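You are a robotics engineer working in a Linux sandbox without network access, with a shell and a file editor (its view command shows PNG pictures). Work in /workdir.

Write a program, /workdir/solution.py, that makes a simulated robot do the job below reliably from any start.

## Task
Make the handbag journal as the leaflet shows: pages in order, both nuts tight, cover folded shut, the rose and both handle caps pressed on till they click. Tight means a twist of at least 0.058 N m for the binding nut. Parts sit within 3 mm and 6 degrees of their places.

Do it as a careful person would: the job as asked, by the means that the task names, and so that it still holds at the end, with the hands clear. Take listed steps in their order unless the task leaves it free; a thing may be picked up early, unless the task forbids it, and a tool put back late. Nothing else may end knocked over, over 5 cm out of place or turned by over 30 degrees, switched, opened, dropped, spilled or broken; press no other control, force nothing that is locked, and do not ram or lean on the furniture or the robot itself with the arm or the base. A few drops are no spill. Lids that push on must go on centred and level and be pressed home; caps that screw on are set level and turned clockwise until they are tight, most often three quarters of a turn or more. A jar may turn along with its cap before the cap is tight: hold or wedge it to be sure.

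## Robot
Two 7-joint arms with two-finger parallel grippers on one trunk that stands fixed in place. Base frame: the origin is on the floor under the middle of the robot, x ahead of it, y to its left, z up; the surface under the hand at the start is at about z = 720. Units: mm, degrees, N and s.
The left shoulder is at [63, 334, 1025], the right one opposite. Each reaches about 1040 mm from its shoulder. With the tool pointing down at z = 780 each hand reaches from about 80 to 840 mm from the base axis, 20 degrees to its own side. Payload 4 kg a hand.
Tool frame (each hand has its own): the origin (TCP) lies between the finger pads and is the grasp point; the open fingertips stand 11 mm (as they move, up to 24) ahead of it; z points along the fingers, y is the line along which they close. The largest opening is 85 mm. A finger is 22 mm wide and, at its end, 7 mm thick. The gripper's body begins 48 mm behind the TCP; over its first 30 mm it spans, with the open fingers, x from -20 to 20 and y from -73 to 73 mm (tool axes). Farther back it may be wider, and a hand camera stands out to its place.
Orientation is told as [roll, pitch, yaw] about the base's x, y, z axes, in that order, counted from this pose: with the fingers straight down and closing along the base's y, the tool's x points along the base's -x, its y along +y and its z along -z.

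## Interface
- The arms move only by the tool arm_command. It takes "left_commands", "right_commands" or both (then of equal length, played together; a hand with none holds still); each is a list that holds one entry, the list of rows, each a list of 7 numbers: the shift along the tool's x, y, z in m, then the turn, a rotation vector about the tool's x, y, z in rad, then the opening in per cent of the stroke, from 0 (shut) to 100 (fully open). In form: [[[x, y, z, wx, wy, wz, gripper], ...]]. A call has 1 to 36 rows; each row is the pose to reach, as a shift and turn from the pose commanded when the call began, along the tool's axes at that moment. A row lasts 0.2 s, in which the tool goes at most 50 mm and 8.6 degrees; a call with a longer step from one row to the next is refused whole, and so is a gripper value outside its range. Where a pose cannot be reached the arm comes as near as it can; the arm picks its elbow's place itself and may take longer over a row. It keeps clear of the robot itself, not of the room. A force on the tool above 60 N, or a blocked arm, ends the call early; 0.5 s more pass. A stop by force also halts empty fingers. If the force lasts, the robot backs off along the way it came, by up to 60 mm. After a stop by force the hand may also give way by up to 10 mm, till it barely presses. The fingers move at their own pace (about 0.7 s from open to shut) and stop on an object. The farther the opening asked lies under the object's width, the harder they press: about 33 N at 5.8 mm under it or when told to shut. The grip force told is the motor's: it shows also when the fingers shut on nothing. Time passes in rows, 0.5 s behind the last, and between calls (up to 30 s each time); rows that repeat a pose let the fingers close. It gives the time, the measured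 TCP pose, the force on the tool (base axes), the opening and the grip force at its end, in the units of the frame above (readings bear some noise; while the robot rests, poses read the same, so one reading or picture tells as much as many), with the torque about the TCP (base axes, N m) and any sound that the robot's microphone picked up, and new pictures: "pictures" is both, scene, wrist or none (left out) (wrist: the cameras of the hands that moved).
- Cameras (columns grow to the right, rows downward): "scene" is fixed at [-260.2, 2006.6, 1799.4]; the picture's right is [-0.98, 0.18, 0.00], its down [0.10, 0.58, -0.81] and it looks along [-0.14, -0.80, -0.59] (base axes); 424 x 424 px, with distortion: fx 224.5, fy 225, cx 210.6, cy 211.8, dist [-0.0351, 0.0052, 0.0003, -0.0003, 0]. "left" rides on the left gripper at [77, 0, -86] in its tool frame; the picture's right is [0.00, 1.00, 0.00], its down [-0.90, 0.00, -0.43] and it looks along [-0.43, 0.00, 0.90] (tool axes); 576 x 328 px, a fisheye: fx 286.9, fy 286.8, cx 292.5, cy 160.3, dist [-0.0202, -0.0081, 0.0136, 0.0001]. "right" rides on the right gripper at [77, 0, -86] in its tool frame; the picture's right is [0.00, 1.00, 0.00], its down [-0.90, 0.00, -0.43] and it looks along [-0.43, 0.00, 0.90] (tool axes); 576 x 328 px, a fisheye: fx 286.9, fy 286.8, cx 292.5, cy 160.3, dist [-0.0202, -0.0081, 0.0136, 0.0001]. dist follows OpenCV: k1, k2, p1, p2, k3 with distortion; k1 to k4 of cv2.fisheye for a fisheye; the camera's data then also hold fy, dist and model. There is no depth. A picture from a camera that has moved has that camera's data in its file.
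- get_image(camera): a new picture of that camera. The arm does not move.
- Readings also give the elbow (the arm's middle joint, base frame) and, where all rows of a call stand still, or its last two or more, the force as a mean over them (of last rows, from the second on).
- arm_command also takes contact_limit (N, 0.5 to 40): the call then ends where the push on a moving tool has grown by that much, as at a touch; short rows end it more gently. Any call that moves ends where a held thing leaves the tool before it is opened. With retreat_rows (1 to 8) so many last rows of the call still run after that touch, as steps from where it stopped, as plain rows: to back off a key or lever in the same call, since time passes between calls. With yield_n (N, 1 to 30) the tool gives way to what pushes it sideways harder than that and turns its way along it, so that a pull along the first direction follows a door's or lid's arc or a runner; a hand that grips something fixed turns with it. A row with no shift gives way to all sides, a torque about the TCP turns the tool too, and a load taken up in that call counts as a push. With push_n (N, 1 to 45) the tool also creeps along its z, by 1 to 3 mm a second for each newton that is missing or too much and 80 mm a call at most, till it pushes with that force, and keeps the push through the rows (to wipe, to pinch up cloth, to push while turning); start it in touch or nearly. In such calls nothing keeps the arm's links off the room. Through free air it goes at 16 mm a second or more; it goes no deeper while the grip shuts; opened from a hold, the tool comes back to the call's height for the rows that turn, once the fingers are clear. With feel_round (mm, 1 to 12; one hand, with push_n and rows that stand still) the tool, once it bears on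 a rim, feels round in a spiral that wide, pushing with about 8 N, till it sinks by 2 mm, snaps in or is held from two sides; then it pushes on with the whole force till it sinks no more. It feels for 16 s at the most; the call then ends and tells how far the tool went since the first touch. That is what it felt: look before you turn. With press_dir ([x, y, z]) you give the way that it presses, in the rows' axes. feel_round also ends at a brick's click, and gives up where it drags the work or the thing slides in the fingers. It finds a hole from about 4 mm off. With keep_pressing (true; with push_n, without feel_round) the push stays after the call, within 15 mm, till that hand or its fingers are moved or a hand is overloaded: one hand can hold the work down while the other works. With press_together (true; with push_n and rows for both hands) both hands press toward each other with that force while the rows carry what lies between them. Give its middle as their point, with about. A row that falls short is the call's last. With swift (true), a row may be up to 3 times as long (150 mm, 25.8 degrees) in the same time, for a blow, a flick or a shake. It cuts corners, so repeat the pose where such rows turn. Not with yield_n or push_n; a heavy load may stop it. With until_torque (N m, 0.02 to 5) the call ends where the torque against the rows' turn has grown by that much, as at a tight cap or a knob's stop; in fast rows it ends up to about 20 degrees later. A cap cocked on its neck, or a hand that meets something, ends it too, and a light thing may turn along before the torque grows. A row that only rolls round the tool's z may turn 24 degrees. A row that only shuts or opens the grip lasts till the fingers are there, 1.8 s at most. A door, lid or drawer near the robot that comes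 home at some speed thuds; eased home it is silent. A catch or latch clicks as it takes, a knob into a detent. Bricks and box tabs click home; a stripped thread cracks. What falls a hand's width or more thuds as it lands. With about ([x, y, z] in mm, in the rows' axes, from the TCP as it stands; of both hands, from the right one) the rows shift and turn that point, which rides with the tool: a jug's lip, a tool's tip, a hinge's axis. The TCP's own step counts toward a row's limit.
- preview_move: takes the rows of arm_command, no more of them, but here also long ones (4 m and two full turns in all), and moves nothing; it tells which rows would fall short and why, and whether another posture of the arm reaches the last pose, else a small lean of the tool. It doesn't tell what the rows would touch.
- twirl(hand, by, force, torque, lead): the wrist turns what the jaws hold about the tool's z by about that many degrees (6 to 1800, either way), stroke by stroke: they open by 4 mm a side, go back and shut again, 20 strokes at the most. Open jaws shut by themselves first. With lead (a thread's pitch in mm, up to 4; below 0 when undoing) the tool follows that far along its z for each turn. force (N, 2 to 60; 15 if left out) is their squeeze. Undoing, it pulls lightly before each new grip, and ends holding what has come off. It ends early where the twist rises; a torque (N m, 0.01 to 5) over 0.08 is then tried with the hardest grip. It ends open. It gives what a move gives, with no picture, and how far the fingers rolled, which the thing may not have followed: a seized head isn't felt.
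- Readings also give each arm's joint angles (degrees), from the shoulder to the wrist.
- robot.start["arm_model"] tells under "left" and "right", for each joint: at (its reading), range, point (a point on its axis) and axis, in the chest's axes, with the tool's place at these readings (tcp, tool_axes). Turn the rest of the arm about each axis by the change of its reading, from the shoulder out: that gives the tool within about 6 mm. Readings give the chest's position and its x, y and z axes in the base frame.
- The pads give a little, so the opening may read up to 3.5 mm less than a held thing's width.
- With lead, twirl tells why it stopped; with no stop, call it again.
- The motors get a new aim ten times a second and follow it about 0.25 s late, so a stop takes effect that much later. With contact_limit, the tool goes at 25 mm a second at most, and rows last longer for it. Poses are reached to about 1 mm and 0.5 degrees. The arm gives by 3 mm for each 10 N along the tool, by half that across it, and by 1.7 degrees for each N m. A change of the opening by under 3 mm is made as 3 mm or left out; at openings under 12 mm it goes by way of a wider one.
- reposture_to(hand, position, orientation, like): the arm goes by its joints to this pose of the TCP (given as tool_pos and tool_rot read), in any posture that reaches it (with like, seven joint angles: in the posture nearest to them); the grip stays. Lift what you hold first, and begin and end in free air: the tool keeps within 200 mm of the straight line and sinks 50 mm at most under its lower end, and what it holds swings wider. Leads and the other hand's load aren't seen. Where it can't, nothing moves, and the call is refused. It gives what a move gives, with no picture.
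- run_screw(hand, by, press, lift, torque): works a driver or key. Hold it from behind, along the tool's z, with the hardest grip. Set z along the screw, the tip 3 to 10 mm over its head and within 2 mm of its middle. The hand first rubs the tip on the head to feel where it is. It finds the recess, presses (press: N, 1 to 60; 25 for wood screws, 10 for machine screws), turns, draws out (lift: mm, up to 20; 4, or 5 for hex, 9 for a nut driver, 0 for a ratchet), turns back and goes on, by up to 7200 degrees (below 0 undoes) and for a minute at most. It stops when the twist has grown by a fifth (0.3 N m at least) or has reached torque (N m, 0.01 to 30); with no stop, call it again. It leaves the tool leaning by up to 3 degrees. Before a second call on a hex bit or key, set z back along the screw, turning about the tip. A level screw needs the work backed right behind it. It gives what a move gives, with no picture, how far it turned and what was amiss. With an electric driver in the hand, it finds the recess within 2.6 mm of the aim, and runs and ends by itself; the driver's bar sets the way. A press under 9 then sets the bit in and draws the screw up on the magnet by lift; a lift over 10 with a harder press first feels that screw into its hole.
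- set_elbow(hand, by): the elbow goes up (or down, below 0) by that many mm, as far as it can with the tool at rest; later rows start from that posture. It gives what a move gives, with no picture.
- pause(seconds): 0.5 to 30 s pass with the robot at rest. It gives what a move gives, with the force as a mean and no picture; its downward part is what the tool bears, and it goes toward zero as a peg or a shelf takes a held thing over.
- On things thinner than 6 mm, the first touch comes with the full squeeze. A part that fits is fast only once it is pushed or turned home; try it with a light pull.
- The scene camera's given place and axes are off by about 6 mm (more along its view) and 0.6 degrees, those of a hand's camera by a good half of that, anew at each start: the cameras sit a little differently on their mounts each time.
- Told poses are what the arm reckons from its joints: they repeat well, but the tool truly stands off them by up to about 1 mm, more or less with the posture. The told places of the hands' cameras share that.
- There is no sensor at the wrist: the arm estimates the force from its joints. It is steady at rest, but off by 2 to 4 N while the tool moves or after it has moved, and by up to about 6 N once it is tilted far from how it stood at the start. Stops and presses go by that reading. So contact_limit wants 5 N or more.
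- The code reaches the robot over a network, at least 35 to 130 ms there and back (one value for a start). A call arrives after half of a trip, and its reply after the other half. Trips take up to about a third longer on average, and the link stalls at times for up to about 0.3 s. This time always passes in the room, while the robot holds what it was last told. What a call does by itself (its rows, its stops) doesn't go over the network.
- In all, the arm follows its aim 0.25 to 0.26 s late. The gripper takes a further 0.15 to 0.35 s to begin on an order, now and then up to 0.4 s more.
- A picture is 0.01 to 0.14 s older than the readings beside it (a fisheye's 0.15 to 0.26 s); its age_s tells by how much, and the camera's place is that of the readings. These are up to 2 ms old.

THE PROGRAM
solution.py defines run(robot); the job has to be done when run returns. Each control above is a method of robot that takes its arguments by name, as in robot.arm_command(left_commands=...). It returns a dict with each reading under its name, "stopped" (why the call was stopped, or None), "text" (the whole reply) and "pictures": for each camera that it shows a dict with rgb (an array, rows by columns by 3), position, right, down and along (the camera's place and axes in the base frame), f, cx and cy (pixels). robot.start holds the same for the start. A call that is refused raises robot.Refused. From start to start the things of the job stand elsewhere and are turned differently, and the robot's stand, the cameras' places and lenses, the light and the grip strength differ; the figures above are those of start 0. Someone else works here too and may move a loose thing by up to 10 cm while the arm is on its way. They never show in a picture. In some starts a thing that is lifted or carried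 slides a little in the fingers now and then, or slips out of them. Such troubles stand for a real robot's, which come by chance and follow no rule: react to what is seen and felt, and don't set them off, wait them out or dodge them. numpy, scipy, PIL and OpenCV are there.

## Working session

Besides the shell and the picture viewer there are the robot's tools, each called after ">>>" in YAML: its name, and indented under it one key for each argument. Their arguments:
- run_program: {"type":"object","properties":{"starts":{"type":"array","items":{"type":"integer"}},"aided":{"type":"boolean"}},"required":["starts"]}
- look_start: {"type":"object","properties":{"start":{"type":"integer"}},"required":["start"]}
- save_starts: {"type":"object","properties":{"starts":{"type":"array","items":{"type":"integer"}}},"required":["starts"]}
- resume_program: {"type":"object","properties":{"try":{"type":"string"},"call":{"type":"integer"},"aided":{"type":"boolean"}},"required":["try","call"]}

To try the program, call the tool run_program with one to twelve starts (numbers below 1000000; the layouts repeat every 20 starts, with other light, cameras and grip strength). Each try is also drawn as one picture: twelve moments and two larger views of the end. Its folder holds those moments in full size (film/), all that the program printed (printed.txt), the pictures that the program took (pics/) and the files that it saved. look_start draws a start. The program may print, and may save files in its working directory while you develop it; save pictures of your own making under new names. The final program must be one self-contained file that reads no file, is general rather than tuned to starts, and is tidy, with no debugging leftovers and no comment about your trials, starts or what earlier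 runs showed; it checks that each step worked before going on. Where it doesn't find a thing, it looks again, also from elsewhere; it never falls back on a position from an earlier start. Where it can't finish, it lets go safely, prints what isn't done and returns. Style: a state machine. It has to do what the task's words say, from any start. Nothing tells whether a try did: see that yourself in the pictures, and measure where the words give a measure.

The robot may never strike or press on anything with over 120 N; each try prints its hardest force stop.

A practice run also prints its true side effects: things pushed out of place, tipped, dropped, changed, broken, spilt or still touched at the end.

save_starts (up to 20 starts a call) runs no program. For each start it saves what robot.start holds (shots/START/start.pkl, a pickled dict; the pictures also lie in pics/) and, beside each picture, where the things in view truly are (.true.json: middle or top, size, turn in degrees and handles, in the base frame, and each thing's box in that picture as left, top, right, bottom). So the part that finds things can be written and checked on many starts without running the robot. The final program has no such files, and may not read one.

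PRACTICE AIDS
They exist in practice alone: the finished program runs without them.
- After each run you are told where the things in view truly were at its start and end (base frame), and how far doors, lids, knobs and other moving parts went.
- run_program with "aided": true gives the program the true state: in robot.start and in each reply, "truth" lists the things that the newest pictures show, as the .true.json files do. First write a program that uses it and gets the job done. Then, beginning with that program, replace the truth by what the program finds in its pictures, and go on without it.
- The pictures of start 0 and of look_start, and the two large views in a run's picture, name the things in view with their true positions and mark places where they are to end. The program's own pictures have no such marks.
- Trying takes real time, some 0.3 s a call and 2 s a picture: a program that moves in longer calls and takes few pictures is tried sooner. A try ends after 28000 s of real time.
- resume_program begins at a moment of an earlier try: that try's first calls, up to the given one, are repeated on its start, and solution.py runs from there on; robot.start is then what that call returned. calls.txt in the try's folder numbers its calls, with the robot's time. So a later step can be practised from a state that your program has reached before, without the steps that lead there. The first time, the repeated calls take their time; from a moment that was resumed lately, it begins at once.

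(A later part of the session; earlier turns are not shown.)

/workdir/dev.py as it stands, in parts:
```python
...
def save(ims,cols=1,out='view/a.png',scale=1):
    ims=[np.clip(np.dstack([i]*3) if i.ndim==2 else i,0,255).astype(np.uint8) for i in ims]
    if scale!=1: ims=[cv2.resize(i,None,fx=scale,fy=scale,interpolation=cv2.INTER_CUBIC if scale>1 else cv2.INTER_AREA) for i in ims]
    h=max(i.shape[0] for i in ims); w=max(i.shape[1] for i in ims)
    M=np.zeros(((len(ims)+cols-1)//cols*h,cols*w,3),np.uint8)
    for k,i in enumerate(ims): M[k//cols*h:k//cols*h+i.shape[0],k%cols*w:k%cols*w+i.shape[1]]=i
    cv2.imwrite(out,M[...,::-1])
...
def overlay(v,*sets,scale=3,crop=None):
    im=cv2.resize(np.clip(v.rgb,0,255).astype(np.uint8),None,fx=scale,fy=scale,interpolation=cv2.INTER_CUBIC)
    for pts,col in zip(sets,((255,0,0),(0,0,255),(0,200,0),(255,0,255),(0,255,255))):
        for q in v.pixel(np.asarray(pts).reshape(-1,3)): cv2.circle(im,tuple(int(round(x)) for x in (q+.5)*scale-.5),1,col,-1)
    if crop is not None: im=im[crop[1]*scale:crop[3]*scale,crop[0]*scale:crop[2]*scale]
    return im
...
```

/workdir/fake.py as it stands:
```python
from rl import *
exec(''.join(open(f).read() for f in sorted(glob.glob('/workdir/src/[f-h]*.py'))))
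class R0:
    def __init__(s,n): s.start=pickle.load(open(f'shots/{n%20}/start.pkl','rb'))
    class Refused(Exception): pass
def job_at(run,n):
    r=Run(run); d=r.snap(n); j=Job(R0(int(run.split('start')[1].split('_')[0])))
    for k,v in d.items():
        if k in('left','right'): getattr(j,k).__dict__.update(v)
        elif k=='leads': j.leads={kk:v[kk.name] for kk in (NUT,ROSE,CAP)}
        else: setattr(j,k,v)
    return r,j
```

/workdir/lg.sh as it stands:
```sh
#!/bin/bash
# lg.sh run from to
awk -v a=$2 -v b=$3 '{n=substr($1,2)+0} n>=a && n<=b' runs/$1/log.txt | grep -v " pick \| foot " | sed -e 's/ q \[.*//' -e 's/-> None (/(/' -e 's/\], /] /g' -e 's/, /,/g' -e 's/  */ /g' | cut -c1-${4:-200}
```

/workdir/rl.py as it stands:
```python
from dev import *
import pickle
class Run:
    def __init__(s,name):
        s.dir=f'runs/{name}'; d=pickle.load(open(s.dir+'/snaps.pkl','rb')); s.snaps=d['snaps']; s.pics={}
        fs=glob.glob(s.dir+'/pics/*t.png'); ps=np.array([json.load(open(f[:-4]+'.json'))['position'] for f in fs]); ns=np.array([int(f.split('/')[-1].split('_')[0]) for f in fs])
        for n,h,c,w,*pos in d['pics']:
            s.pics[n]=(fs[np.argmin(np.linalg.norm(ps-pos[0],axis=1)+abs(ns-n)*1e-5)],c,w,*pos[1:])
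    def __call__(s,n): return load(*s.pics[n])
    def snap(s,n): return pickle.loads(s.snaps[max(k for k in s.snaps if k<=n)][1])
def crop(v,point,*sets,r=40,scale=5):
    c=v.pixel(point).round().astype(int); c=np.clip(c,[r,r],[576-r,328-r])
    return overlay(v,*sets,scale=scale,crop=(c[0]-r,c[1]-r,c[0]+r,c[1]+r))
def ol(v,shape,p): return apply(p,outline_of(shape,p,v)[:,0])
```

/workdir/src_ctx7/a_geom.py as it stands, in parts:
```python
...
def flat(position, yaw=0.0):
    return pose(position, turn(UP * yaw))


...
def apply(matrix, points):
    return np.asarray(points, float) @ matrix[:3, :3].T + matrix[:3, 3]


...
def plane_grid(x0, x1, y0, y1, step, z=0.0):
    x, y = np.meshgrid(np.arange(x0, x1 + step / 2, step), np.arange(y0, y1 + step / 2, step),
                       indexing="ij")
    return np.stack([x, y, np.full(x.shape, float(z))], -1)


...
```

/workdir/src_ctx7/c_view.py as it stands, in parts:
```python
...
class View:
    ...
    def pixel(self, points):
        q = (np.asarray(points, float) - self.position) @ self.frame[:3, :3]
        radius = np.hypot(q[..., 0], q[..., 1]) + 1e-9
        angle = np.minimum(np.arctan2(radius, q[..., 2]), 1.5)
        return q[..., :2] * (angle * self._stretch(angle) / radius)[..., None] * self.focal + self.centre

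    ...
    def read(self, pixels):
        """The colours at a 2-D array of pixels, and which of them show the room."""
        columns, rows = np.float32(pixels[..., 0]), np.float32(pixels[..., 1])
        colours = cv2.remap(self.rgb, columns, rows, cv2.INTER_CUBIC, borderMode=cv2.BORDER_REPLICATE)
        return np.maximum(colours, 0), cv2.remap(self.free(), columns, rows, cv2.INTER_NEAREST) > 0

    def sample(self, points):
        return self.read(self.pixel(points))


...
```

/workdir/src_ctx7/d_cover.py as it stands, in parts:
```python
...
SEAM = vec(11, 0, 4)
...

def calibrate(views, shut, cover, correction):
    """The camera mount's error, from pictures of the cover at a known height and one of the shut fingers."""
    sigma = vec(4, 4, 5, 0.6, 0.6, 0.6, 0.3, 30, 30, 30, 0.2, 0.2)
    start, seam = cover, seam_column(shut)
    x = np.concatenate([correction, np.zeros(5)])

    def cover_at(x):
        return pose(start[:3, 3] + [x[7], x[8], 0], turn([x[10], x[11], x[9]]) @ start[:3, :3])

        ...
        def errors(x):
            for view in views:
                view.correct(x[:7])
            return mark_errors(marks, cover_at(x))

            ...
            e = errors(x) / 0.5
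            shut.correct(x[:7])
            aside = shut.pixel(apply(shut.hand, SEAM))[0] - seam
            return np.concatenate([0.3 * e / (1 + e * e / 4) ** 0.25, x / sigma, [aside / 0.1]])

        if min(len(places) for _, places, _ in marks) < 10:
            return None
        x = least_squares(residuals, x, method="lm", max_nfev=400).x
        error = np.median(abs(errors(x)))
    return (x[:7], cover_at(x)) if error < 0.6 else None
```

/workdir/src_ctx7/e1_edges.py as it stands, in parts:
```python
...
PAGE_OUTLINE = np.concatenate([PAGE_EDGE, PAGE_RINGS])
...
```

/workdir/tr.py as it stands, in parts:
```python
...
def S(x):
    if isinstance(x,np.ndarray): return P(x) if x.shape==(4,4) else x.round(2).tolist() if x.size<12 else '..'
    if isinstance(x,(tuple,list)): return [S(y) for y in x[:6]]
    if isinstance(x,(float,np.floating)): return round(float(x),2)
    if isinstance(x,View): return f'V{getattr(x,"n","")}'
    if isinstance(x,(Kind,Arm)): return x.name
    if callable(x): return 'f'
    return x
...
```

View /workdir/view/a.png

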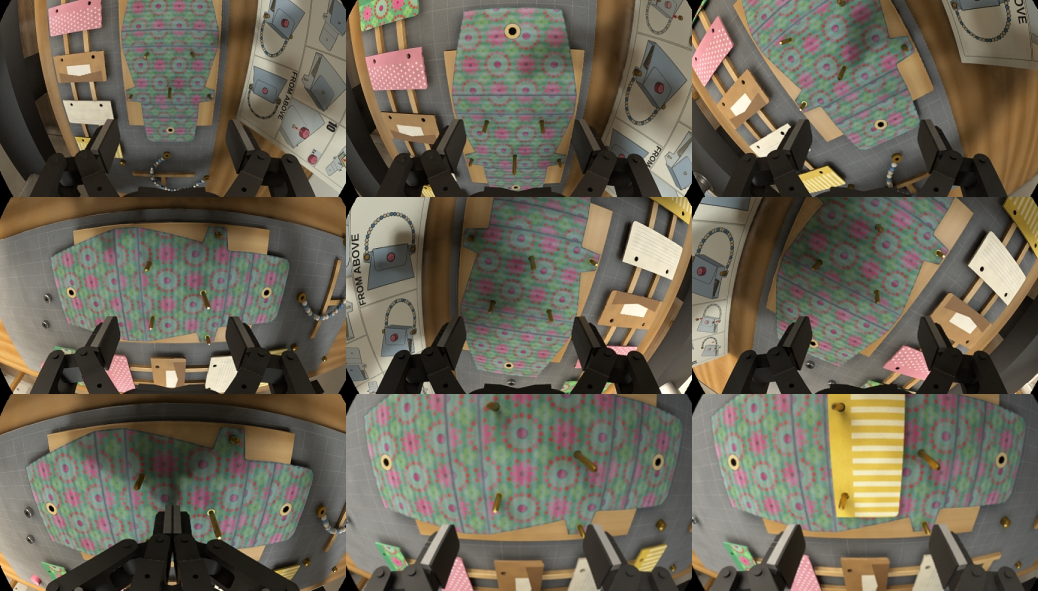

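```bash
cd /workdir && cat > t.py <<'EOF'
from fake import *
import inspect
r=Run('026_start32')
views=[r(n) for n in (6,7,8,9,10,12)]; shut=r(14)
src=open('src/d_cover.py').read(); src=src[src.index('def calibrate'):].replace("error = np.median(abs(errors(x)))","error = np.median(abs(errors(x))); print(x,error,[len(m[1]) for m in marks],seam,shut.pixel(apply(shut.hand,SEAM)))")
exec(src)
for z in (734.3,):
    calibrate(views,shut,flat((555.3,62.3,z),89.5),np.zeros(7))
points = apply(shut.hand, SEAM + plane_grid(-10, 10, -11, 11, 0.1)[..., ::-1])
c=shut.sample(points)[0]
save([np.uint8(np.clip(c*3,0,255)),cv2.resize(np.uint8(np.clip(shut.rgb[170:280,240:350]*3,0,255)),None,fx=3,fy=3)],2)
EOF
python t.py; grep -h "calibrate ->" runs/026*/log.txt | cut -c1-120
```

```text
[-16.13   2.07  -6.3    0.03   5.03   1.27  -0.67  -5.96  -3.36   0.12  -0.37  -0.1 ] 1.0843854642562576 [136, 127, 83, 136, 139, 106] 307.98768650496385 [307.74 205.08]
[51 131s]    calibrate -> [[-4.26, -0.57, -4.46, -0.24, 0.3, 0.17, 0.13], ([551.5, -115.8, 735.0], 92.8, 0.1)]
[64 162s]    calibrate -> [[2.55, 3.37, -5.26, 0.14, -0.1, -0.14, 0.05], ([551.2, -115.9, 735.0], 92.8, 0.0)]
[33 94s]    calibrate -> [[3.35, -1.07, 5.0, -0.02, -0.02, -0.05, 0.1], ([644.6, 5.1, 734.5], 89.6, 0.1)]
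[46 126s]    calibrate -> [[-2.29, -2.85, -6.72, -0.09, 0.02, 0.24, -0.03], ([644.7, 4.6, 734.8], 89.5, 0.1)]
[32 92s]    calibrate -> [[1.19, -2.43, 3.11, 0.26, 0.44, 0.11, 0.16], ([607.8, 171.7, 734.8], 89.9, 0.0)]
[45 124s]    calibrate -> [[0.53, -1.97, 14.45, -0.1, 0.0, 0.2, 0.15], ([608.2, 171.0, 734.9], 89.9, 0.0)]
[30 87s]    calibrate -> [[-5.22, 1.1, 2.5, 0.28, 0.14, 0.03, -0.13], ([502.6, 100.8, 734.8], 90.2, 0.0)]
[43 118s]    calibrate -> [[1.14, 0.75, 2.78, -0.37, 0.06, -0.54, 0.57], ([502.1, 100.6, 735.1], 90.2, 0.1)]
[15 45s]    calibrate -> [[0.08, -0.48, -0.08, -0.14, 0.25, -0.11, -0.03], ([545.4, -6.7, 734.8], 89.2, 0.0)]
[28 74s]    calibrate -> [[-1.14, -4.71, -5.96, -0.1, -0.27, 0.05, 0.03], ([546.0, -7.1, 735.0], 89.1, 0.0)]
[15 47s]    calibrate -> [[2.29, -2.04, -4.71, 0.05, 0.35, 0.13, -0.03], ([603.8, 57.9, 734.7], 89.7, 0.0)]
[28 78s]    calibrate -> [[0.75, 3.55, 6.45, 0.25, 0.45, 0.45, 0.01], ([603.3, 57.4, 735.0], 89.4, 0.0)]
[34 95s]    calibrate -> [[1.37, -2.8, -7.92, 0.2, 0.04, -0.11, -0.32], ([498.1, -29.6, 734.9], 90.0, 0.1)]
[47 126s]    calibrate -> [[-0.73, -1.82, -4.0, -0.33, 0.39, 0.34, -0.02], ([497.6, -28.9, 734.6], 89.9, 0.0)]
[16 48s]    calibrate -> None
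[33 89s]    calibrate -> None
[50 129s]    calibrate -> None
[15 48s]    calibrate -> [[3.36, 1.31, 8.01, 0.18, 0.31, -0.25, -0.07], ([607.2, 16.0, 734.8], 89.5, 0.1)]
[28 80s]    calibrate -> [[0.79, -1.83, -0.65, -0.09, 0.42, 0.16, 0.05], ([607.2, 15.1, 734.3], 89.4, 0.0)]
[15 46s]    calibrate -> [[-0.72, -2.1, -4.37, -0.18, -0.01, -0.04, -0.09], ([595.3, 47.5, 735.0], 89.5, 0.1)]
[28 77s]    calibrate -> [[-1.04, 2.52, 1.63, -0.1, 0.34, 0.27, 0.02], ([596.0, 47.4, 734.7], 89.3, 0.1)]
```

View /workdir/view/a.png

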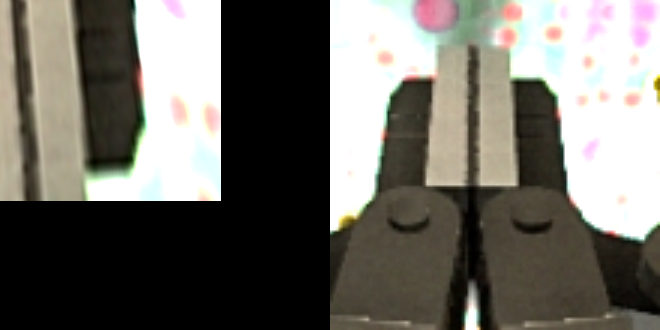

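```bash
cd /workdir && sed -i 's/    if isinstance(x,np.ndarray): return P(x) if x.shape==(4,4) else x.round(2).tolist()/    if isinstance(x,np.ndarray): return P(x) if x.shape==(4,4) else x.astype(float).round(2).tolist()/' tr.py; ./lg.sh 026_start28 31 130 190 | grep -v "spot_pages"; grep -h "spot_pages" runs/026_start28/log.txt | sed -E 's/([0-9]\.[0-9])[0-9]+/\1/g; s/, /,/g' | cut -c1-420
```

```text
[31 81s] spot_cover V31 -> [([546.8,-7.1,734.0] 90.0,0.0),0.96]
[31 81s] fit_cover ['V31'] ([546.8,-7.1,734.0] 90.0,0.0) -> ([545.9,-7.0,735.1] 89.2,0.1)
[31 81s] == CALIBRATE real 102
[31 81s] == STACK_PAGES real 102
[35 93s] fit_page V35 ([381.6,16.9,738.3] 89.1,0.0) -> ([381.2,16.2,737.4] 89.1,0.6)
[37 96s] left touch ([341.2,16.8,761.5] -0.9,180.0) ([341.2,16.8,752.5] -0.9,180.0) -> True ([341.1,16.6,753.8] -1.0,179.9) w 66.4 F [-0.7,-2.0,0.0]
[39 98s] left grip 52.0 ([341.1,16.3,757.6] -1.0,179.9) w 52.4 F [-0.5,-1.0,-0.6]
[39 98s] XX Trouble the fingers did not close on the part
[40 99s] left grip 58.4 ([341.2,16.4,757.6] -1.0,179.9) w 58.4 F [-0.5,-0.9,-0.7]
[41 101s] == STACK_PAGES real 123
[46 111s] fit_page V46 ([381.9,15.4,737.9] 89.0,0.0) -> ([381.5,16.3,737.5] 89.0,0.7)
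[48 114s] left touch ([341.5,16.9,761.6] -1.0,180.0) ([341.5,16.9,752.6] -1.0,180.0) -> False ([341.9,16.8,752.4] -0.8,179.8) w 66.4 F [-1.3,-2.9,0.4]
[49 116s] left grip 52.0 ([342.2,16.8,752.4] -1.1,179.9) w 53.6 F [-1.2,-2.6,0.8]
[52 120s] fit_page V52 ([547.0,13.7,769.1] 89.0,0.3) -> ([547.1,13.6,768.7] 89.3,0.6)
[52 120s] fit_cover ['V52'] ([545.9,-7.0,735.0] 89.2,0.0) -> ([546.1,-7.2,735.0] 89.1,0.0)
[54 125s] left touch ([507.0,14.4,777.4] -1.3,179.5) ([507.0,14.4,756.4] -1.3,179.5) -> False ([507.0,14.5,756.5] -1.4,179.5) w 53.6 F [-1.1,-0.5,0.7]
[55 126s] left grip 63.6 ([507.0,14.6,756.5] -1.4,179.5) w 63.6 F [-1.1,-0.6,0.8]
[59 131s] fit_cover ['V59'] ([546.1,-7.2,735.0] 89.1,0.0) -> ([546.1,-7.1,735.0] 89.2,0.0)
[59 131s] fit_page V59 ([546.4,13.9,738.0] 89.2,0.0) -> ([546.9,14.0,738.7] 89.0,0.8)
[59 131s] == STACK_PAGES real 169
[62 135s] fit_page V62 ([379.3,-168.1,739.4] 88.9,0.0) -> ([378.8,-168.9,737.7] 89.1,0.6)
[64 138s] left touch ([338.8,-168.3,761.8] -0.9,180.0) ([338.8,-168.3,752.8] -0.9,180.0) -> False ([339.0,-168.0,752.4] -0.8,179.8) w 66.4 F [-0.2,-1.0,1.2]
[65 140s] left grip 52.0 ([339.0,-168.5,752.5] -0.9,179.6) w 53.6 F [0.1,-1.8,1.5]
[68 145s] fit_page V68 ([546.8,13.1,769.1] 89.1,0.0) -> ([548.2,12.2,769.2] 88.3,2.1)
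[68 145s] fit_cover ['V68'] ([546.1,-7.1,735.0] 89.2,0.0) -> ([546.1,-7.3,735.0] 89.1,0.0)
[70 149s] left touch ([505.3,13.9,777.0] -0.1,177.6) ([505.3,13.9,759.0] -0.1,177.6) -> True ([504.9,13.5,764.1] -0.2,178.0) w 53.6 F [0.2,-1.3,1.0]
[70 149s] XX Trouble the yellow page did not go over the posts
[74 155s] left touch ([339.0,-168.5,752.5] -0.9,179.6) -> True ([339.2,-168.9,760.8] -0.5,179.3) w 53.6 F [-2.9,-3.7,-0.2]
[75 156s] left grip 59.6 ([339.1,-168.9,760.9] -1.0,179.2) w 59.2 F [-3.5,-2.7,1.0]
[76 157s] == STACK_PAGES real 233
[79 162s] fit_cover ['V79'] ([546.1,-7.3,735.0] 89.1,0.0) -> ([535.7,-10.0,735.0] 85.1,0.0)
[79 162s] fit_page V79 ([537.5,10.9,741.0] 85.1,0.0) -> None
[82 166s] fit_cover ['V82'] ([535.7,-10.0,735.0] 85.1,0.0) -> ([535.5,-9.9,735.0] 85.1,0.0)
[82 166s] fit_page V82 ([537.3,11.0,741.0] 85.1,0.0) -> ([537.5,11.3,739.6] 85.3,1.9)
[82 166s] == STACK_PAGES real 242
[85 171s] fit_page V85 ([384.1,200.4,737.3] 89.1,0.0) -> ([384.0,201.2,737.2] 89.1,1.1)
[87 174s] left touch ([344.1,201.9,761.2] -0.9,180.0) ([344.1,201.9,752.2] -0.9,180.0) -> False ([343.8,201.8,752.7] -0.7,179.6) w 66.4 F [-1.3,-2.2,-0.9]
[88 175s] left grip 52.0 ([343.8,201.9,752.9] -0.7,179.6) w 53.6 F [-1.3,-2.2,-0.9]
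[91 180s] fit_page V91 ([537.0,11.2,768.4] 85.2,0.1) -> ([536.9,11.1,768.3] 85.3,0.6)
[91 180s] fit_cover ['V91'] ([535.5,-9.9,735.0] 85.1,0.0) -> ([535.6,-10.6,735.0] 85.1,0.0)
[93 184s] left touch ([497.4,13.8,777.9] -4.9,179.0) ([497.4,13.8,762.9] -4.9,179.0) -> False ([497.3,13.7,762.1] -5.1,179.0) w 53.6 F [-2.1,-1.0,1.3]
[94 185s] left grip 63.6 ([497.8,14.0,762.6] -5.1,178.8) w 63.2 F [-0.1,-0.3,1.5]
[98 190s] fit_cover ['V98'] ([535.6,-10.6,735.0] 85.1,0.0) -> ([535.3,-13.4,735.0] 86.0,0.0)
[98 190s] fit_page V98 ([536.8,7.6,744.0] 86.0,0.0) -> ([536.3,7.7,740.4] 85.0,2.0)
[101 195s] fit_cover ['V101'] ([535.3,-13.4,735.0] 86.0,0.0) -> ([535.1,-13.1,735.0] 86.0,0.0)
[101 195s] fit_page V101 ([536.6,7.8,744.0] 86.0,0.0) -> ([535.3,5.5,743.1] 86.0,4.7)
[101 195s] == STACK_PAGES real 287
[104 200s] fit_page V104 ([380.7,-76.5,739.5] 89.1,0.0) -> ([380.4,-76.7,737.8] 89.1,1.0)
[106 203s] left touch ([340.4,-76.0,761.9] -0.9,180.0) ([340.4,-76.0,752.9] -0.9,180.0) -> False ([340.2,-76.7,752.6] -0.8,179.8) w 66.4 F [-1.2,-0.4,0.9]
[107 204s] left grip 52.0 ([340.2,-76.8,753.0] -0.8,179.8) w 53.6 F [-1.2,-0.4,0.9]
[110 209s] fit_page V110 ([536.4,7.5,768.5] 86.2,0.1) -> ([536.5,7.2,768.0] 86.8,0.4)
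[110 209s] fit_cover ['V110'] ([535.1,-13.1,735.0] 86.0,0.0) -> ([535.1,-13.2,735.0] 86.0,0.0)
[112 212s] left touch ([496.3,10.5,777.8] -4.5,179.4) ([496.3,10.5,765.8] -4.5,179.4) -> False ([496.8,10.4,765.5] -4.7,179.4) w 53.6 F [-2.2,-0.2,0.0]
[113 213s] left grip 63.6 ([496.8,10.5,765.4] -4.7,179.4) w 63.2 F [-2.4,-0.1,0.4]
[117 218s] fit_cover ['V117'] ([535.1,-13.2,735.0] 86.0,0.0) -> ([534.5,-15.6,735.0] 86.8,0.0)
[117 218s] fit_page V117 ([535.6,5.4,747.0] 86.8,0.0) -> ([535.6,5.2,743.3] 86.9,4.7)
[120 222s] fit_cover ['V120'] ([534.5,-15.6,735.0] 86.8,0.0) -> ([534.9,-15.4,735.0] 86.8,0.0)
[120 222s] fit_page V120 ([536.1,5.5,747.0] 86.8,0.0) -> ([535.4,3.8,746.1] 87.5,1.8)
[120 222s] == STACK_PAGES real 335
[123 227s] fit_page V123 ([382.8,108.2,738.8] 89.0,0.0) -> ([382.7,108.7,737.6] 89.1,1.3)
[125 230s] left touch ([342.7,109.3,761.6] -0.9,180.0) ([342.7,109.3,752.6] -0.9,180.0) -> False ([342.5,109.1,753.0] -0.8,180.0) w 66.4 F [1.4,0.2,1.4]
[126 232s] left grip 52.0 ([343.0,109.1,753.0] -0.7,180.0) w 53.6 F [1.4,0.2,0.8]
[127 233s] ! arm_command stopped in row 3 (left hand): the held thing left the tool; the commanded pose is now the measured one
[127 233s] XX Trouble the left arm stopped: stopped in row 3 (left hand): the held thing left the tool; the commanded pose is now the measured one
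[128 233s] ! get_image taken
[129 233s] ! get_image taken
[32 84s]    spot_pages V32 -> [[2.4,([380.5,-74.1,739.7],89.2,0.0),[254.7,254.7,224.1]],[2.5,([382.9,108.6,737.9],89.1,0.0),[254.6,217.4,219.4]],[2.5,([381.6,16.9,738.3],89.1,0.0),[235.8,178.3,107.9]],[2.2,([384.1,200.9,736.9],89.2,0.0),[134.0,207.4,142.4]]]
[33 88s]    spot_pages V33 -> [[2.5,([380.3,-76.3,738.8],89.2,0.0),[254.6,254.6,232.7]],[2.5,([379.0,-168.0,738.7],89.1,0.0),[253.9,219.3,92.2]],[2.5,([382.8,107.4,738.0],89.2,0.0),[254.6,206.7,207.3]],[2.4,([381.5,15.6,737.9],89.1,0.0),[236.4,178.6,108.5]]]
[43 103s]    spot_pages V43 -> [[2.4,([380.4,-74.0,740.5],89.2,0.0),[254.6,254.6,236.7]],[2.5,([382.8,108.2,738.8],89.0,0.0),[254.6,227.3,229.5]],[2.4,([381.5,16.5,738.6],89.0,0.0),[246.3,185.9,112.4]],[2.2,([384.1,200.4,737.3],89.1,0.0),[142.0,218.4,150.6]]]
[44 107s]    spot_pages V44 -> [[2.5,([380.7,-76.5,739.5],89.1,0.0),[254.7,254.7,246.3]],[2.5,([379.3,-168.1,739.4],88.9,0.0),[254.6,232.3,98.1]],[2.5,([383.4,106.9,738.5],89.1,0.0),[254.7,218.7,219.5]],[2.4,([381.9,15.4,737.9],89.0,0.0),[249.7,189.2,115.3]]]
```

```bash
cd /workdir && cat > t.py <<'EOF'
from fake import *
r=Run('026_start28')
ims=[]
for n,p in ((59,flat((546.9,14.0,738.7),89)),(62,flat((378.8,-168.9,737.7),89.1)),(68,flat((546.8,13.1,769.1),89.1)),(79,flat((537.5,10.9,741.0),85.1))):
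    ims.append(overlay(r(n),apply(p,PAGE_OUTLINE[:,0]),scale=2,crop=(150,40,440,290)))
save(ims,2)
EOF
python t.py; sed -n 66,77p runs/026_start28/calls.txt | cut -c1-220
```

```text
66 140.7 s arm_command
67 143.4 s arm_command
68 144.8 s arm_command
69 146.0 s arm_command
70 148.7 s arm_command
71 149.6 s arm_command
72 152.2 s arm_command
73 153.2 s arm_command
74 154.9 s arm_command
75 156.0 s arm_command
76 157.4 s arm_command
77 158.2 s arm_command
```

View /workdir/view/a.png

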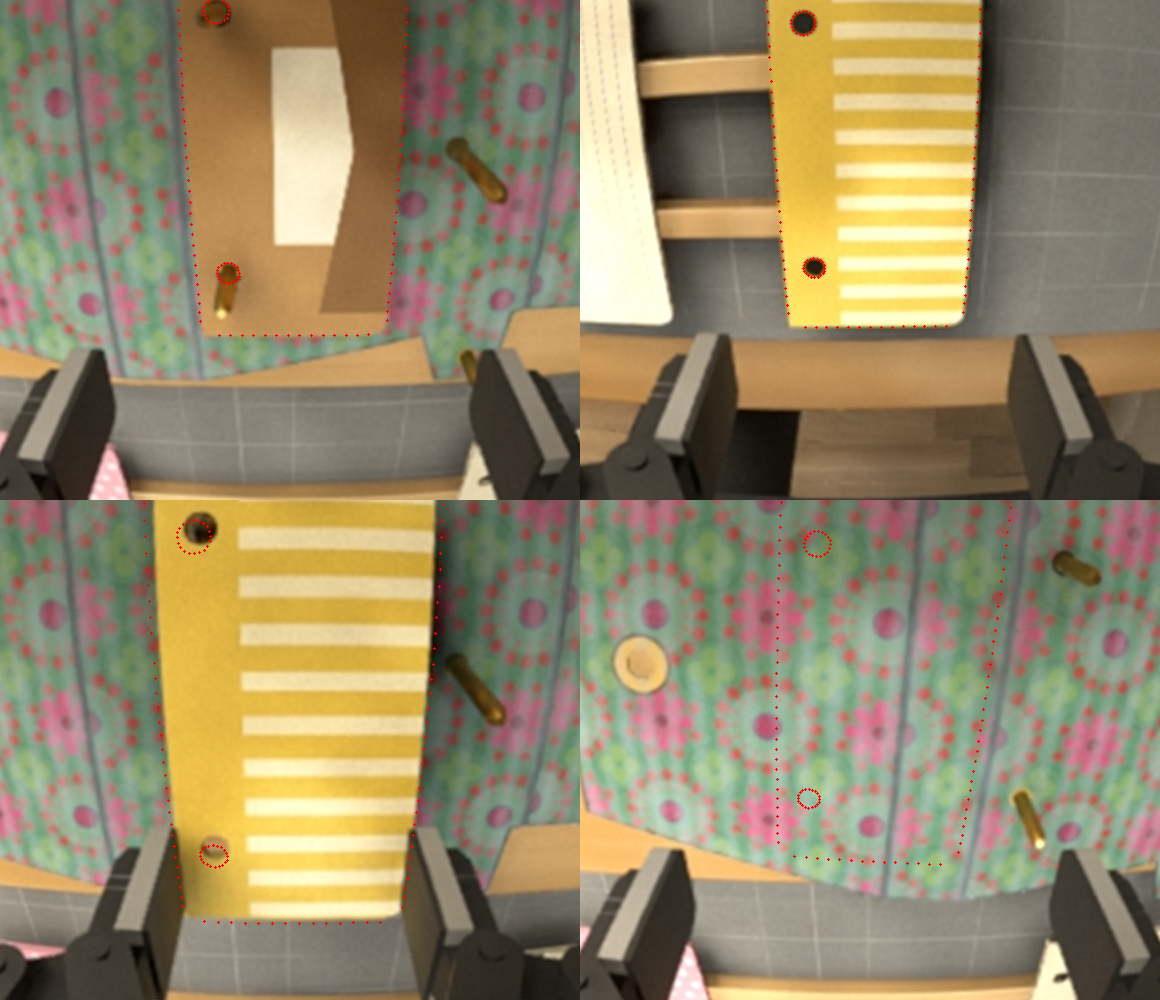

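```bash
cd /workdir && ./lg.sh 026_start23 362 396 210; echo; ./lg.sh 026_start29 353 405 170 | grep -v "locate\|leads"
```

```text
[362 793s] == LAY_HANDLE real 2901
[364 798s] fit_bag V364 ([506.7,100.2,734.8] 91.2,0.0) -> ([504.2,92.0,734.8] 96.8,0.0)
[364 798s] fit_handle ['V364'] ([508.2,58.2,737.8] 96.8,0.0) -> None
[365 802s] spot_handle V365 -> [([570.2,-233.3,736.0] -60.0,0.0),0.8]
[365 802s] fit_handle ['V365'] ([570.2,-233.3,736.0] -60.0,0.0) -> ([570.5,-233.9,728.8] -60.1,5.3)
[367 806s] fit_handle ['V367','V365'] ([570.5,-233.9,728.8] -60.1,5.3) -> ([570.3,-234.1,727.3] -60.2,7.0)
[369 811s] right touch ([532.0,-147.1,773.3] 22.3,173.0) ([532.0,-147.1,757.3] 22.3,173.0) -> True ([531.9,-147.6,760.0] 22.1,173.0) w 28.1 F [-2.3,-0.4,1.3]
[371 813s] ! arm_command stopped in row 1 (right hand): the held thing left the tool; the commanded pose is now the measured one
[371 813s] right grip 0 ([532.3,-147.3,761.2] 22.1,172.6) w 0.0 F [-1.6,0.3,-0.6]
[371 813s] XX Trouble the fingers did not close on the part
[372 814s] right grip 6.0 ([532.4,-147.4,761.4] 22.1,172.6) w 5.9 F [-1.3,0.3,-0.8]
[373 816s] == LAY_HANDLE real 2923
[375 820s] fit_bag V375 ([504.2,92.0,734.8] 96.8,0.0) -> ([504.6,92.0,734.8] 96.4,0.0)
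[375 820s] fit_handle ['V375'] ([508.4,58.2,737.8] 96.4,0.0) -> None
[376 823s] spot_handle V376 -> [([537.1,-232.4,736.0] -80.0,0.0),0.82]
[376 823s] fit_handle ['V376'] ([537.1,-232.4,736.0] -80.0,0.0) -> ([538.3,-233.0,733.4] -79.2,3.7)
[378 830s] fit_handle ['V378','V376'] ([538.3,-233.0,733.4] -79.2,3.7) -> ([538.4,-233.1,732.6] -79.4,4.7)
[380 835s] right touch ([482.9,-160.0,774.1] -130.5,175.3) ([482.9,-160.0,758.1] -130.5,175.3) -> False ([482.3,-159.1,759.0] -130.3,175.1) w 28.1 F [-1.2,1.3,3.0]
[381 836s] right grip 0 ([482.7,-159.5,759.0] -130.7,175.2) w 10.4 F [0.8,0.2,0.8]
[384 844s] fit_handle ['V384'] ([508.6,58.3,761.7] 96.3,0.4) -> None
[384 844s] XX Trouble the handle has slid in the fingers
[388 853s] right touch ([482.7,-159.5,759.0] -130.7,175.2) -> False ([482.3,-159.0,759.0] -130.7,175.5) w 10.4 F [-2.2,0.8,1.9]
[389 854s] right grip 16.4 ([482.4,-159.1,759.2] -130.8,175.4) w 15.9 F [-1.7,0.6,1.2]
[390 856s] == LAY_HANDLE real 2973
[392 863s] fit_bag V392 ([504.6,92.0,734.8] 96.4,0.0) -> None
[393 865s] fit_bag V393 ([504.6,92.0,734.8] 96.4,0.0) -> None
[394 867s] fit_bag V394 ([504.6,92.0,734.8] 96.4,0.0) -> None
[394 867s] XX Trouble the cover is not where it was
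[395 867s] ! get_image taken
[396 867s] ! get_image taken

[353 764s] == PRESS_ROSE real 2642
[359 774s] fit_part ['V356','V359'] rose [566.16,431.4,732.0] -> [([567.3,433.7,726.6] 0.0,0.0),0.67]
[362 782s] fit_edges ['V362','V356','V359'] -> [([567.3,433.7,726.6] -150.0,0.0),0.95]
[364 785s] left touch ([567.3,433.7,766.1] 30.0,180.0) ([567.3,433.7,753.1] 30.0,180.0) -> False ([567.2,433.9,753.2] 29.9,179.9) w 40.0 F [0.4,-0.2,1.6]
[365 786s] left grip 0 ([567.1,434.0,753.3] 29.9,179.9) w 23.7 F [0.3,-0.2,1.6]
[367 792s] fit_held V367 rose ([604.5,36.7,806.5] -90.1,0.1) -> ([604.1,37.3,806.5] -90.1,0.1)
[367 792s] fit_bag V367 ([604.3,58.7,735.0] 90.1,0.0) -> ([607.1,59.7,735.0] 90.6,0.0)
[369 796s] left touch ([607.3,37.2,799.2] 90.5,179.9) ([607.3,37.2,789.5] 90.5,179.9) -> True ([607.5,36.4,800.3] 90.8,180.0) w 23.7 F [0.0,0.1,1.7]
[369 796s] XX Trouble the rose did not go on its post
[373 803s] left touch ([567.1,434.0,753.3] 29.9,179.9) -> True ([567.8,434.5,755.4] 30.1,179.8) w 23.7 F [-2.0,-0.3,7.2]
[374 805s] left grip 29.7 ([567.5,434.3,755.6] 30.1,179.7) w 29.2 F [0.1,-0.8,1.4]
[375 806s] == PRESS_ROSE real 2811
[380 814s] left touch ([607.3,37.7,806.4] 90.6,180.0) ([607.3,37.7,792.4] 90.6,180.0) -> True ([607.8,37.9,794.7] 90.4,179.9) w 0.0 F [-1.3,0.5,4.1]
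[381 815s] XX Trouble the rose did not click
[381 815s] == PRESS_ROSE real 2832
[386 824s] fit_part ['V383','V386'] rose [565.85,431.79,732.0] -> [([567.0,433.6,726.8] 0.0,0.0),0.66]
[389 829s] fit_edges ['V389','V383','V386'] -> [([567.0,433.6,726.6] -165.0,0.0),0.93]
[391 832s] left touch ([567.0,433.6,766.0] 15.0,180.0) ([567.0,433.6,753.0] 15.0,180.0) -> False ([566.9,433.8,753.4] 15.1,179.9) w 40.3 F [0.4,0.1,2.6]
[392 834s] left grip 0 ([566.8,433.9,753.7] 14.6,179.9) w 24.1 F [0.3,-0.4,1.6]
[394 839s] fit_held V394 rose ([605.6,37.7,807.1] -89.7,0.4) -> ([605.3,37.5,807.1] -89.7,0.4)
[394 839s] fit_bag V394 ([607.1,59.7,735.0] 90.6,0.0) -> ([607.7,59.3,735.0] 90.5,0.0)
[396 843s] left touch ([607.8,37.3,799.6] 90.1,179.9) ([607.8,37.3,789.9] 90.1,179.9) -> True ([608.2,37.0,791.9] 89.8,180.0) w 24.1 F [-0.7,0.0,4.8]
[397 846s] left push 12 ([608.6,36.9,791.8] 89.8,180.0) w 24.1 F [-3.6,1.5,12.1]
[398 848s] left push 19 ([609.0,36.4,791.5] 89.8,179.8) w 24.1 F [-6.5,3.1,19.5]
[399 851s] ! arm_command heard: snap
[399 851s] left push 25 ([609.2,36.6,790.2] 89.9,179.6) w 24.1 F [-6.5,4.9,25.0]
[400 852s] left push 3 ([609.1,36.5,790.3] 89.9,179.7) w 24.1 F [2.8,0.4,2.8]
[401 854s] left grip 30.1 ([607.4,37.0,788.7] 89.8,179.8) w 30.0 F [-0.1,0.4,0.3]
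[405 861s] == LAY_HANDLE real 2950
```

```bash
cd /workdir && cat > t.py <<'EOF'
from fake import *
r=Run('026_start23'); r2=Run('026_start29')
ims=[np.uint8(r(n).rgb) for n in (367,384,392)]+[np.uint8(r2(367).rgb)]
ims[1]=overlay(r(384),ol(r(384),handle_shape,flat((508.6,58.3,761.7),96.3)),scale=1)
save(ims,2)
EOF
python t.py
```

```text
(no output)
```

View /workdir/view/a.png

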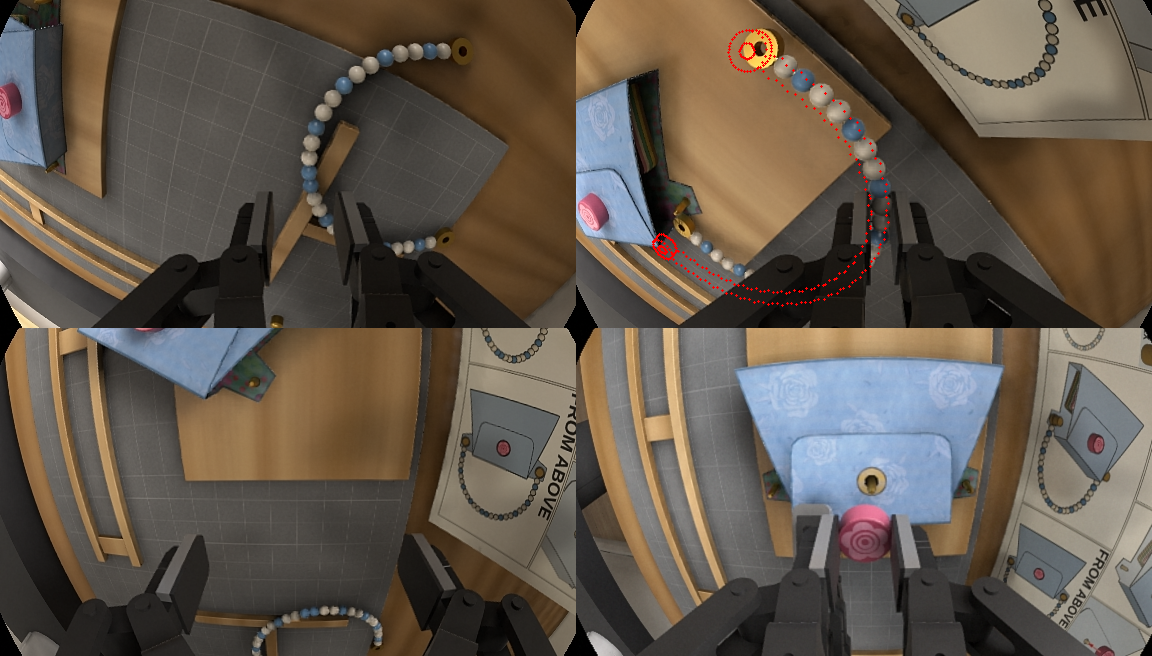

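```bash
cd /workdir && ./lg.sh 026_start30 405 550 150 | grep -v "locate\|leads\|fit_edges\|grip"; echo; ./lg.sh 026_start21 146 187 150 | grep -v "locate\|leads\|fit_edges\|grip"
```

```text
[408 870s] left touch ([346.9,305.6,765.3] 30.0,180.0) ([346.9,305.6,752.3] 30.0,180.0) -> False ([347.2,305.6,752.0] 29.9,180.0) w 40.4 F [-0.2,-0.2,
[411 876s] ! arm_command stopped in row 15 (left hand): the held thing left the tool; the commanded pose is now the measured one
[411 876s] XX Trouble the left arm stopped: stopped in row 15 (left hand): the held thing left the tool; the commanded pose is now the measured one
[413 878s] == PRESS_ROSE real 2861
[417 884s] left touch ([497.8,-50.8,805.9] 90.3,180.0) ([497.8,-50.8,791.9] 90.3,180.0) -> True ([497.4,-51.0,794.7] 90.6,179.9) w 0.0 F [-0.3,-1.5,-0
[418 885s] XX Trouble the rose did not click
[418 885s] == PRESS_ROSE real 2879
[430 910s] fit_part ['V427','V430'] rose [375.33,52.1,732.0] -> [([375.5,57.6,738.2] 27.0,93.0),0.59]
[436 927s] fit_part ['V427','V430','V433','V436'] rose [375.33,52.1,732.0] -> [([375.6,57.5,738.0] 27.0,91.6),0.44]
[441 940s] left touch ([381.5,45.4,766.2] -64.0,154.0) ([381.5,45.4,753.2] -64.0,154.0) -> True ([381.1,45.4,758.5] -64.4,154.2) w 40.0 F [-0.6,-1.3,0
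[447 950s] left touch ([374.2,76.0,744.7] 40.5,137.7) -> True ([373.7,76.5,752.8] 40.9,137.3) w 22.0 F [-0.9,-2.7,-1.0]
[455 963s] fit_part ['V452','V455'] rose [384.12,83.55,732.0] -> [([384.8,84.5,737.2] 179.7,179.0),0.69]
[461 981s] fit_part ['V452','V455','V458','V461'] rose [384.12,83.55,732.0] -> [([384.8,84.5,737.2] 179.7,179.0),0.68]
[466 997s] left touch ([377.3,82.4,766.4] -165.0,154.0) ([377.3,82.4,753.4] -165.0,154.0) -> False ([377.3,82.3,753.0] -165.0,153.9) w 40.4 F [-1.5,1.
[471 1009s] left touch ([379.2,112.7,747.3] 45.0,138.1) -> True ([379.4,112.9,754.5] 45.2,137.7) w 23.6 F [-0.3,-1.0,0.9]
[479 1022s] fit_part ['V476','V479'] rose [383.89,121.45,732.0] -> [([388.4,126.9,737.8] -44.5,91.0),0.45]
[485 1039s] fit_part ['V476','V479','V482','V485'] rose [383.89,121.45,732.0] -> [([388.7,127.2,738.4] -47.7,93.6),0.47]
[490 1054s] left touch ([379.2,117.2,766.0] -134.0,154.0) ([379.2,117.2,753.0] -134.0,154.0) -> False ([379.9,117.1,754.0] -133.9,153.9) w 40.4 F [2.2
[495 1066s] left touch ([383.4,153.6,741.8] 61.1,138.1) -> True ([383.8,154.0,751.2] 61.2,138.3) w 23.6 F [-0.9,-0.5,0.2]
[503 1079s] fit_part ['V500','V503'] rose [387.68,160.5,732.0] -> [([387.4,159.9,737.4] 179.7,178.9),0.7]
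[509 1096s] fit_part ['V500','V503','V506','V509'] rose [387.68,160.5,732.0] -> [([387.2,159.9,736.9] 179.9,179.1),0.69]
[514 1113s] left touch ([380.5,156.0,766.2] -150.0,154.0) ([380.5,156.0,753.2] -150.0,154.0) -> False ([380.7,154.9,752.9] -150.0,153.8) w 40.4 F [1.1
[519 1125s] left touch ([379.6,109.9,747.6] 45.0,138.2) -> True ([379.6,109.5,754.7] 44.8,138.4) w 23.6 F [1.1,0.1,-0.2]
[530 1140s] fit_part ['V527','V530'] rose [399.44,131.61,732.0] -> [([399.5,132.9,737.6] -179.9,178.6),0.72]
[536 1158s] fit_part ['V527','V530','V533','V536'] rose [399.44,131.61,732.0] -> [([399.4,132.9,737.2] 180.0,179.1),0.69]
[541 1174s] left touch ([391.9,130.9,766.4] -165.0,154.0) ([391.9,130.9,753.4] -165.0,154.0) -> False ([392.0,130.5,753.3] -165.2,154.0) w 39.6 F [1.4
[546 1187s] left touch ([383.0,162.3,747.3] 59.8,138.1) -> True ([382.7,162.5,754.4] 59.7,138.0) w 24.0 F [0.7,0.2,-1.3]
[548 1190s] XX Trouble the rose would not stand upright
[549 1190s] ! get_image taken
[550 1190s] ! get_image taken

[146 290s] fit_cover ['V146'] ([607.9,170.2,734.9] 89.8,0.0) -> ([608.0,170.2,734.9] 89.8,0.0)
[146 290s] fit_page V146 ([608.1,191.2,749.9] 89.8,0.0) -> ([607.8,191.7,750.4] 90.0,0.6)
[146 290s] == STACK_PAGES real 449
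[146 290s] == SET_NUTS real 449
[154 305s] fit_part ['V151','V154'] nut [525.4,474.0,732.0] -> [([524.9,474.3,726.3] 0.0,0.0),0.5]
[159 315s] left touch ([525.1,474.3,761.7] 15.0,180.0) ([525.1,474.3,751.7] 15.0,180.0) -> False ([524.2,474.7,751.6] 14.8,179.8) w 29.6 F [0.4,1.2,-1
[161 317s] ! arm_command stopped in row 3 (left hand): the held thing left the tool; the commanded pose is now the measured one
[161 317s] XX Trouble the left arm stopped: stopped in row 3 (left hand): the held thing left the tool; the commanded pose is now the measured one
[163 320s] == SET_NUTS real 491
[165 323s] fit_cover ['V165'] ([608.0,170.2,734.9] 89.8,0.0) -> ([608.0,170.2,734.9] 89.8,0.0)
[165 323s] height_on_post V165 nut -> None
[165 323s] XX Trouble the nut does not sit on its post
[167 326s] == SET_NUTS real 498
[172 335s] fit_part ['V169','V172'] nut [522.6,464.52,732.0] -> [([525.7,463.3,727.3] 31.2,91.3),0.36]
[178 350s] fit_part ['V169','V172','V175','V178'] nut [522.6,464.52,732.0] -> [([527.3,457.7,732.0] 30.8,88.7),0.39]
[183 364s] left touch ([522.1,466.7,762.7] 120.2,160.0) ([522.1,466.7,752.7] 120.2,160.0) -> False ([522.0,466.4,753.0] 120.0,160.0) w 30.0 F [-0.2,1.
[185 366s] ! arm_command stopped in row 3 (left hand): the held thing left the tool; the commanded pose is now the measured one
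[185 366s] XX Trouble the left arm stopped: stopped in row 3 (left hand): the held thing left the tool; the commanded pose is now the measured one
[186 366s] ! get_image taken
[187 366s] ! get_image taken
```

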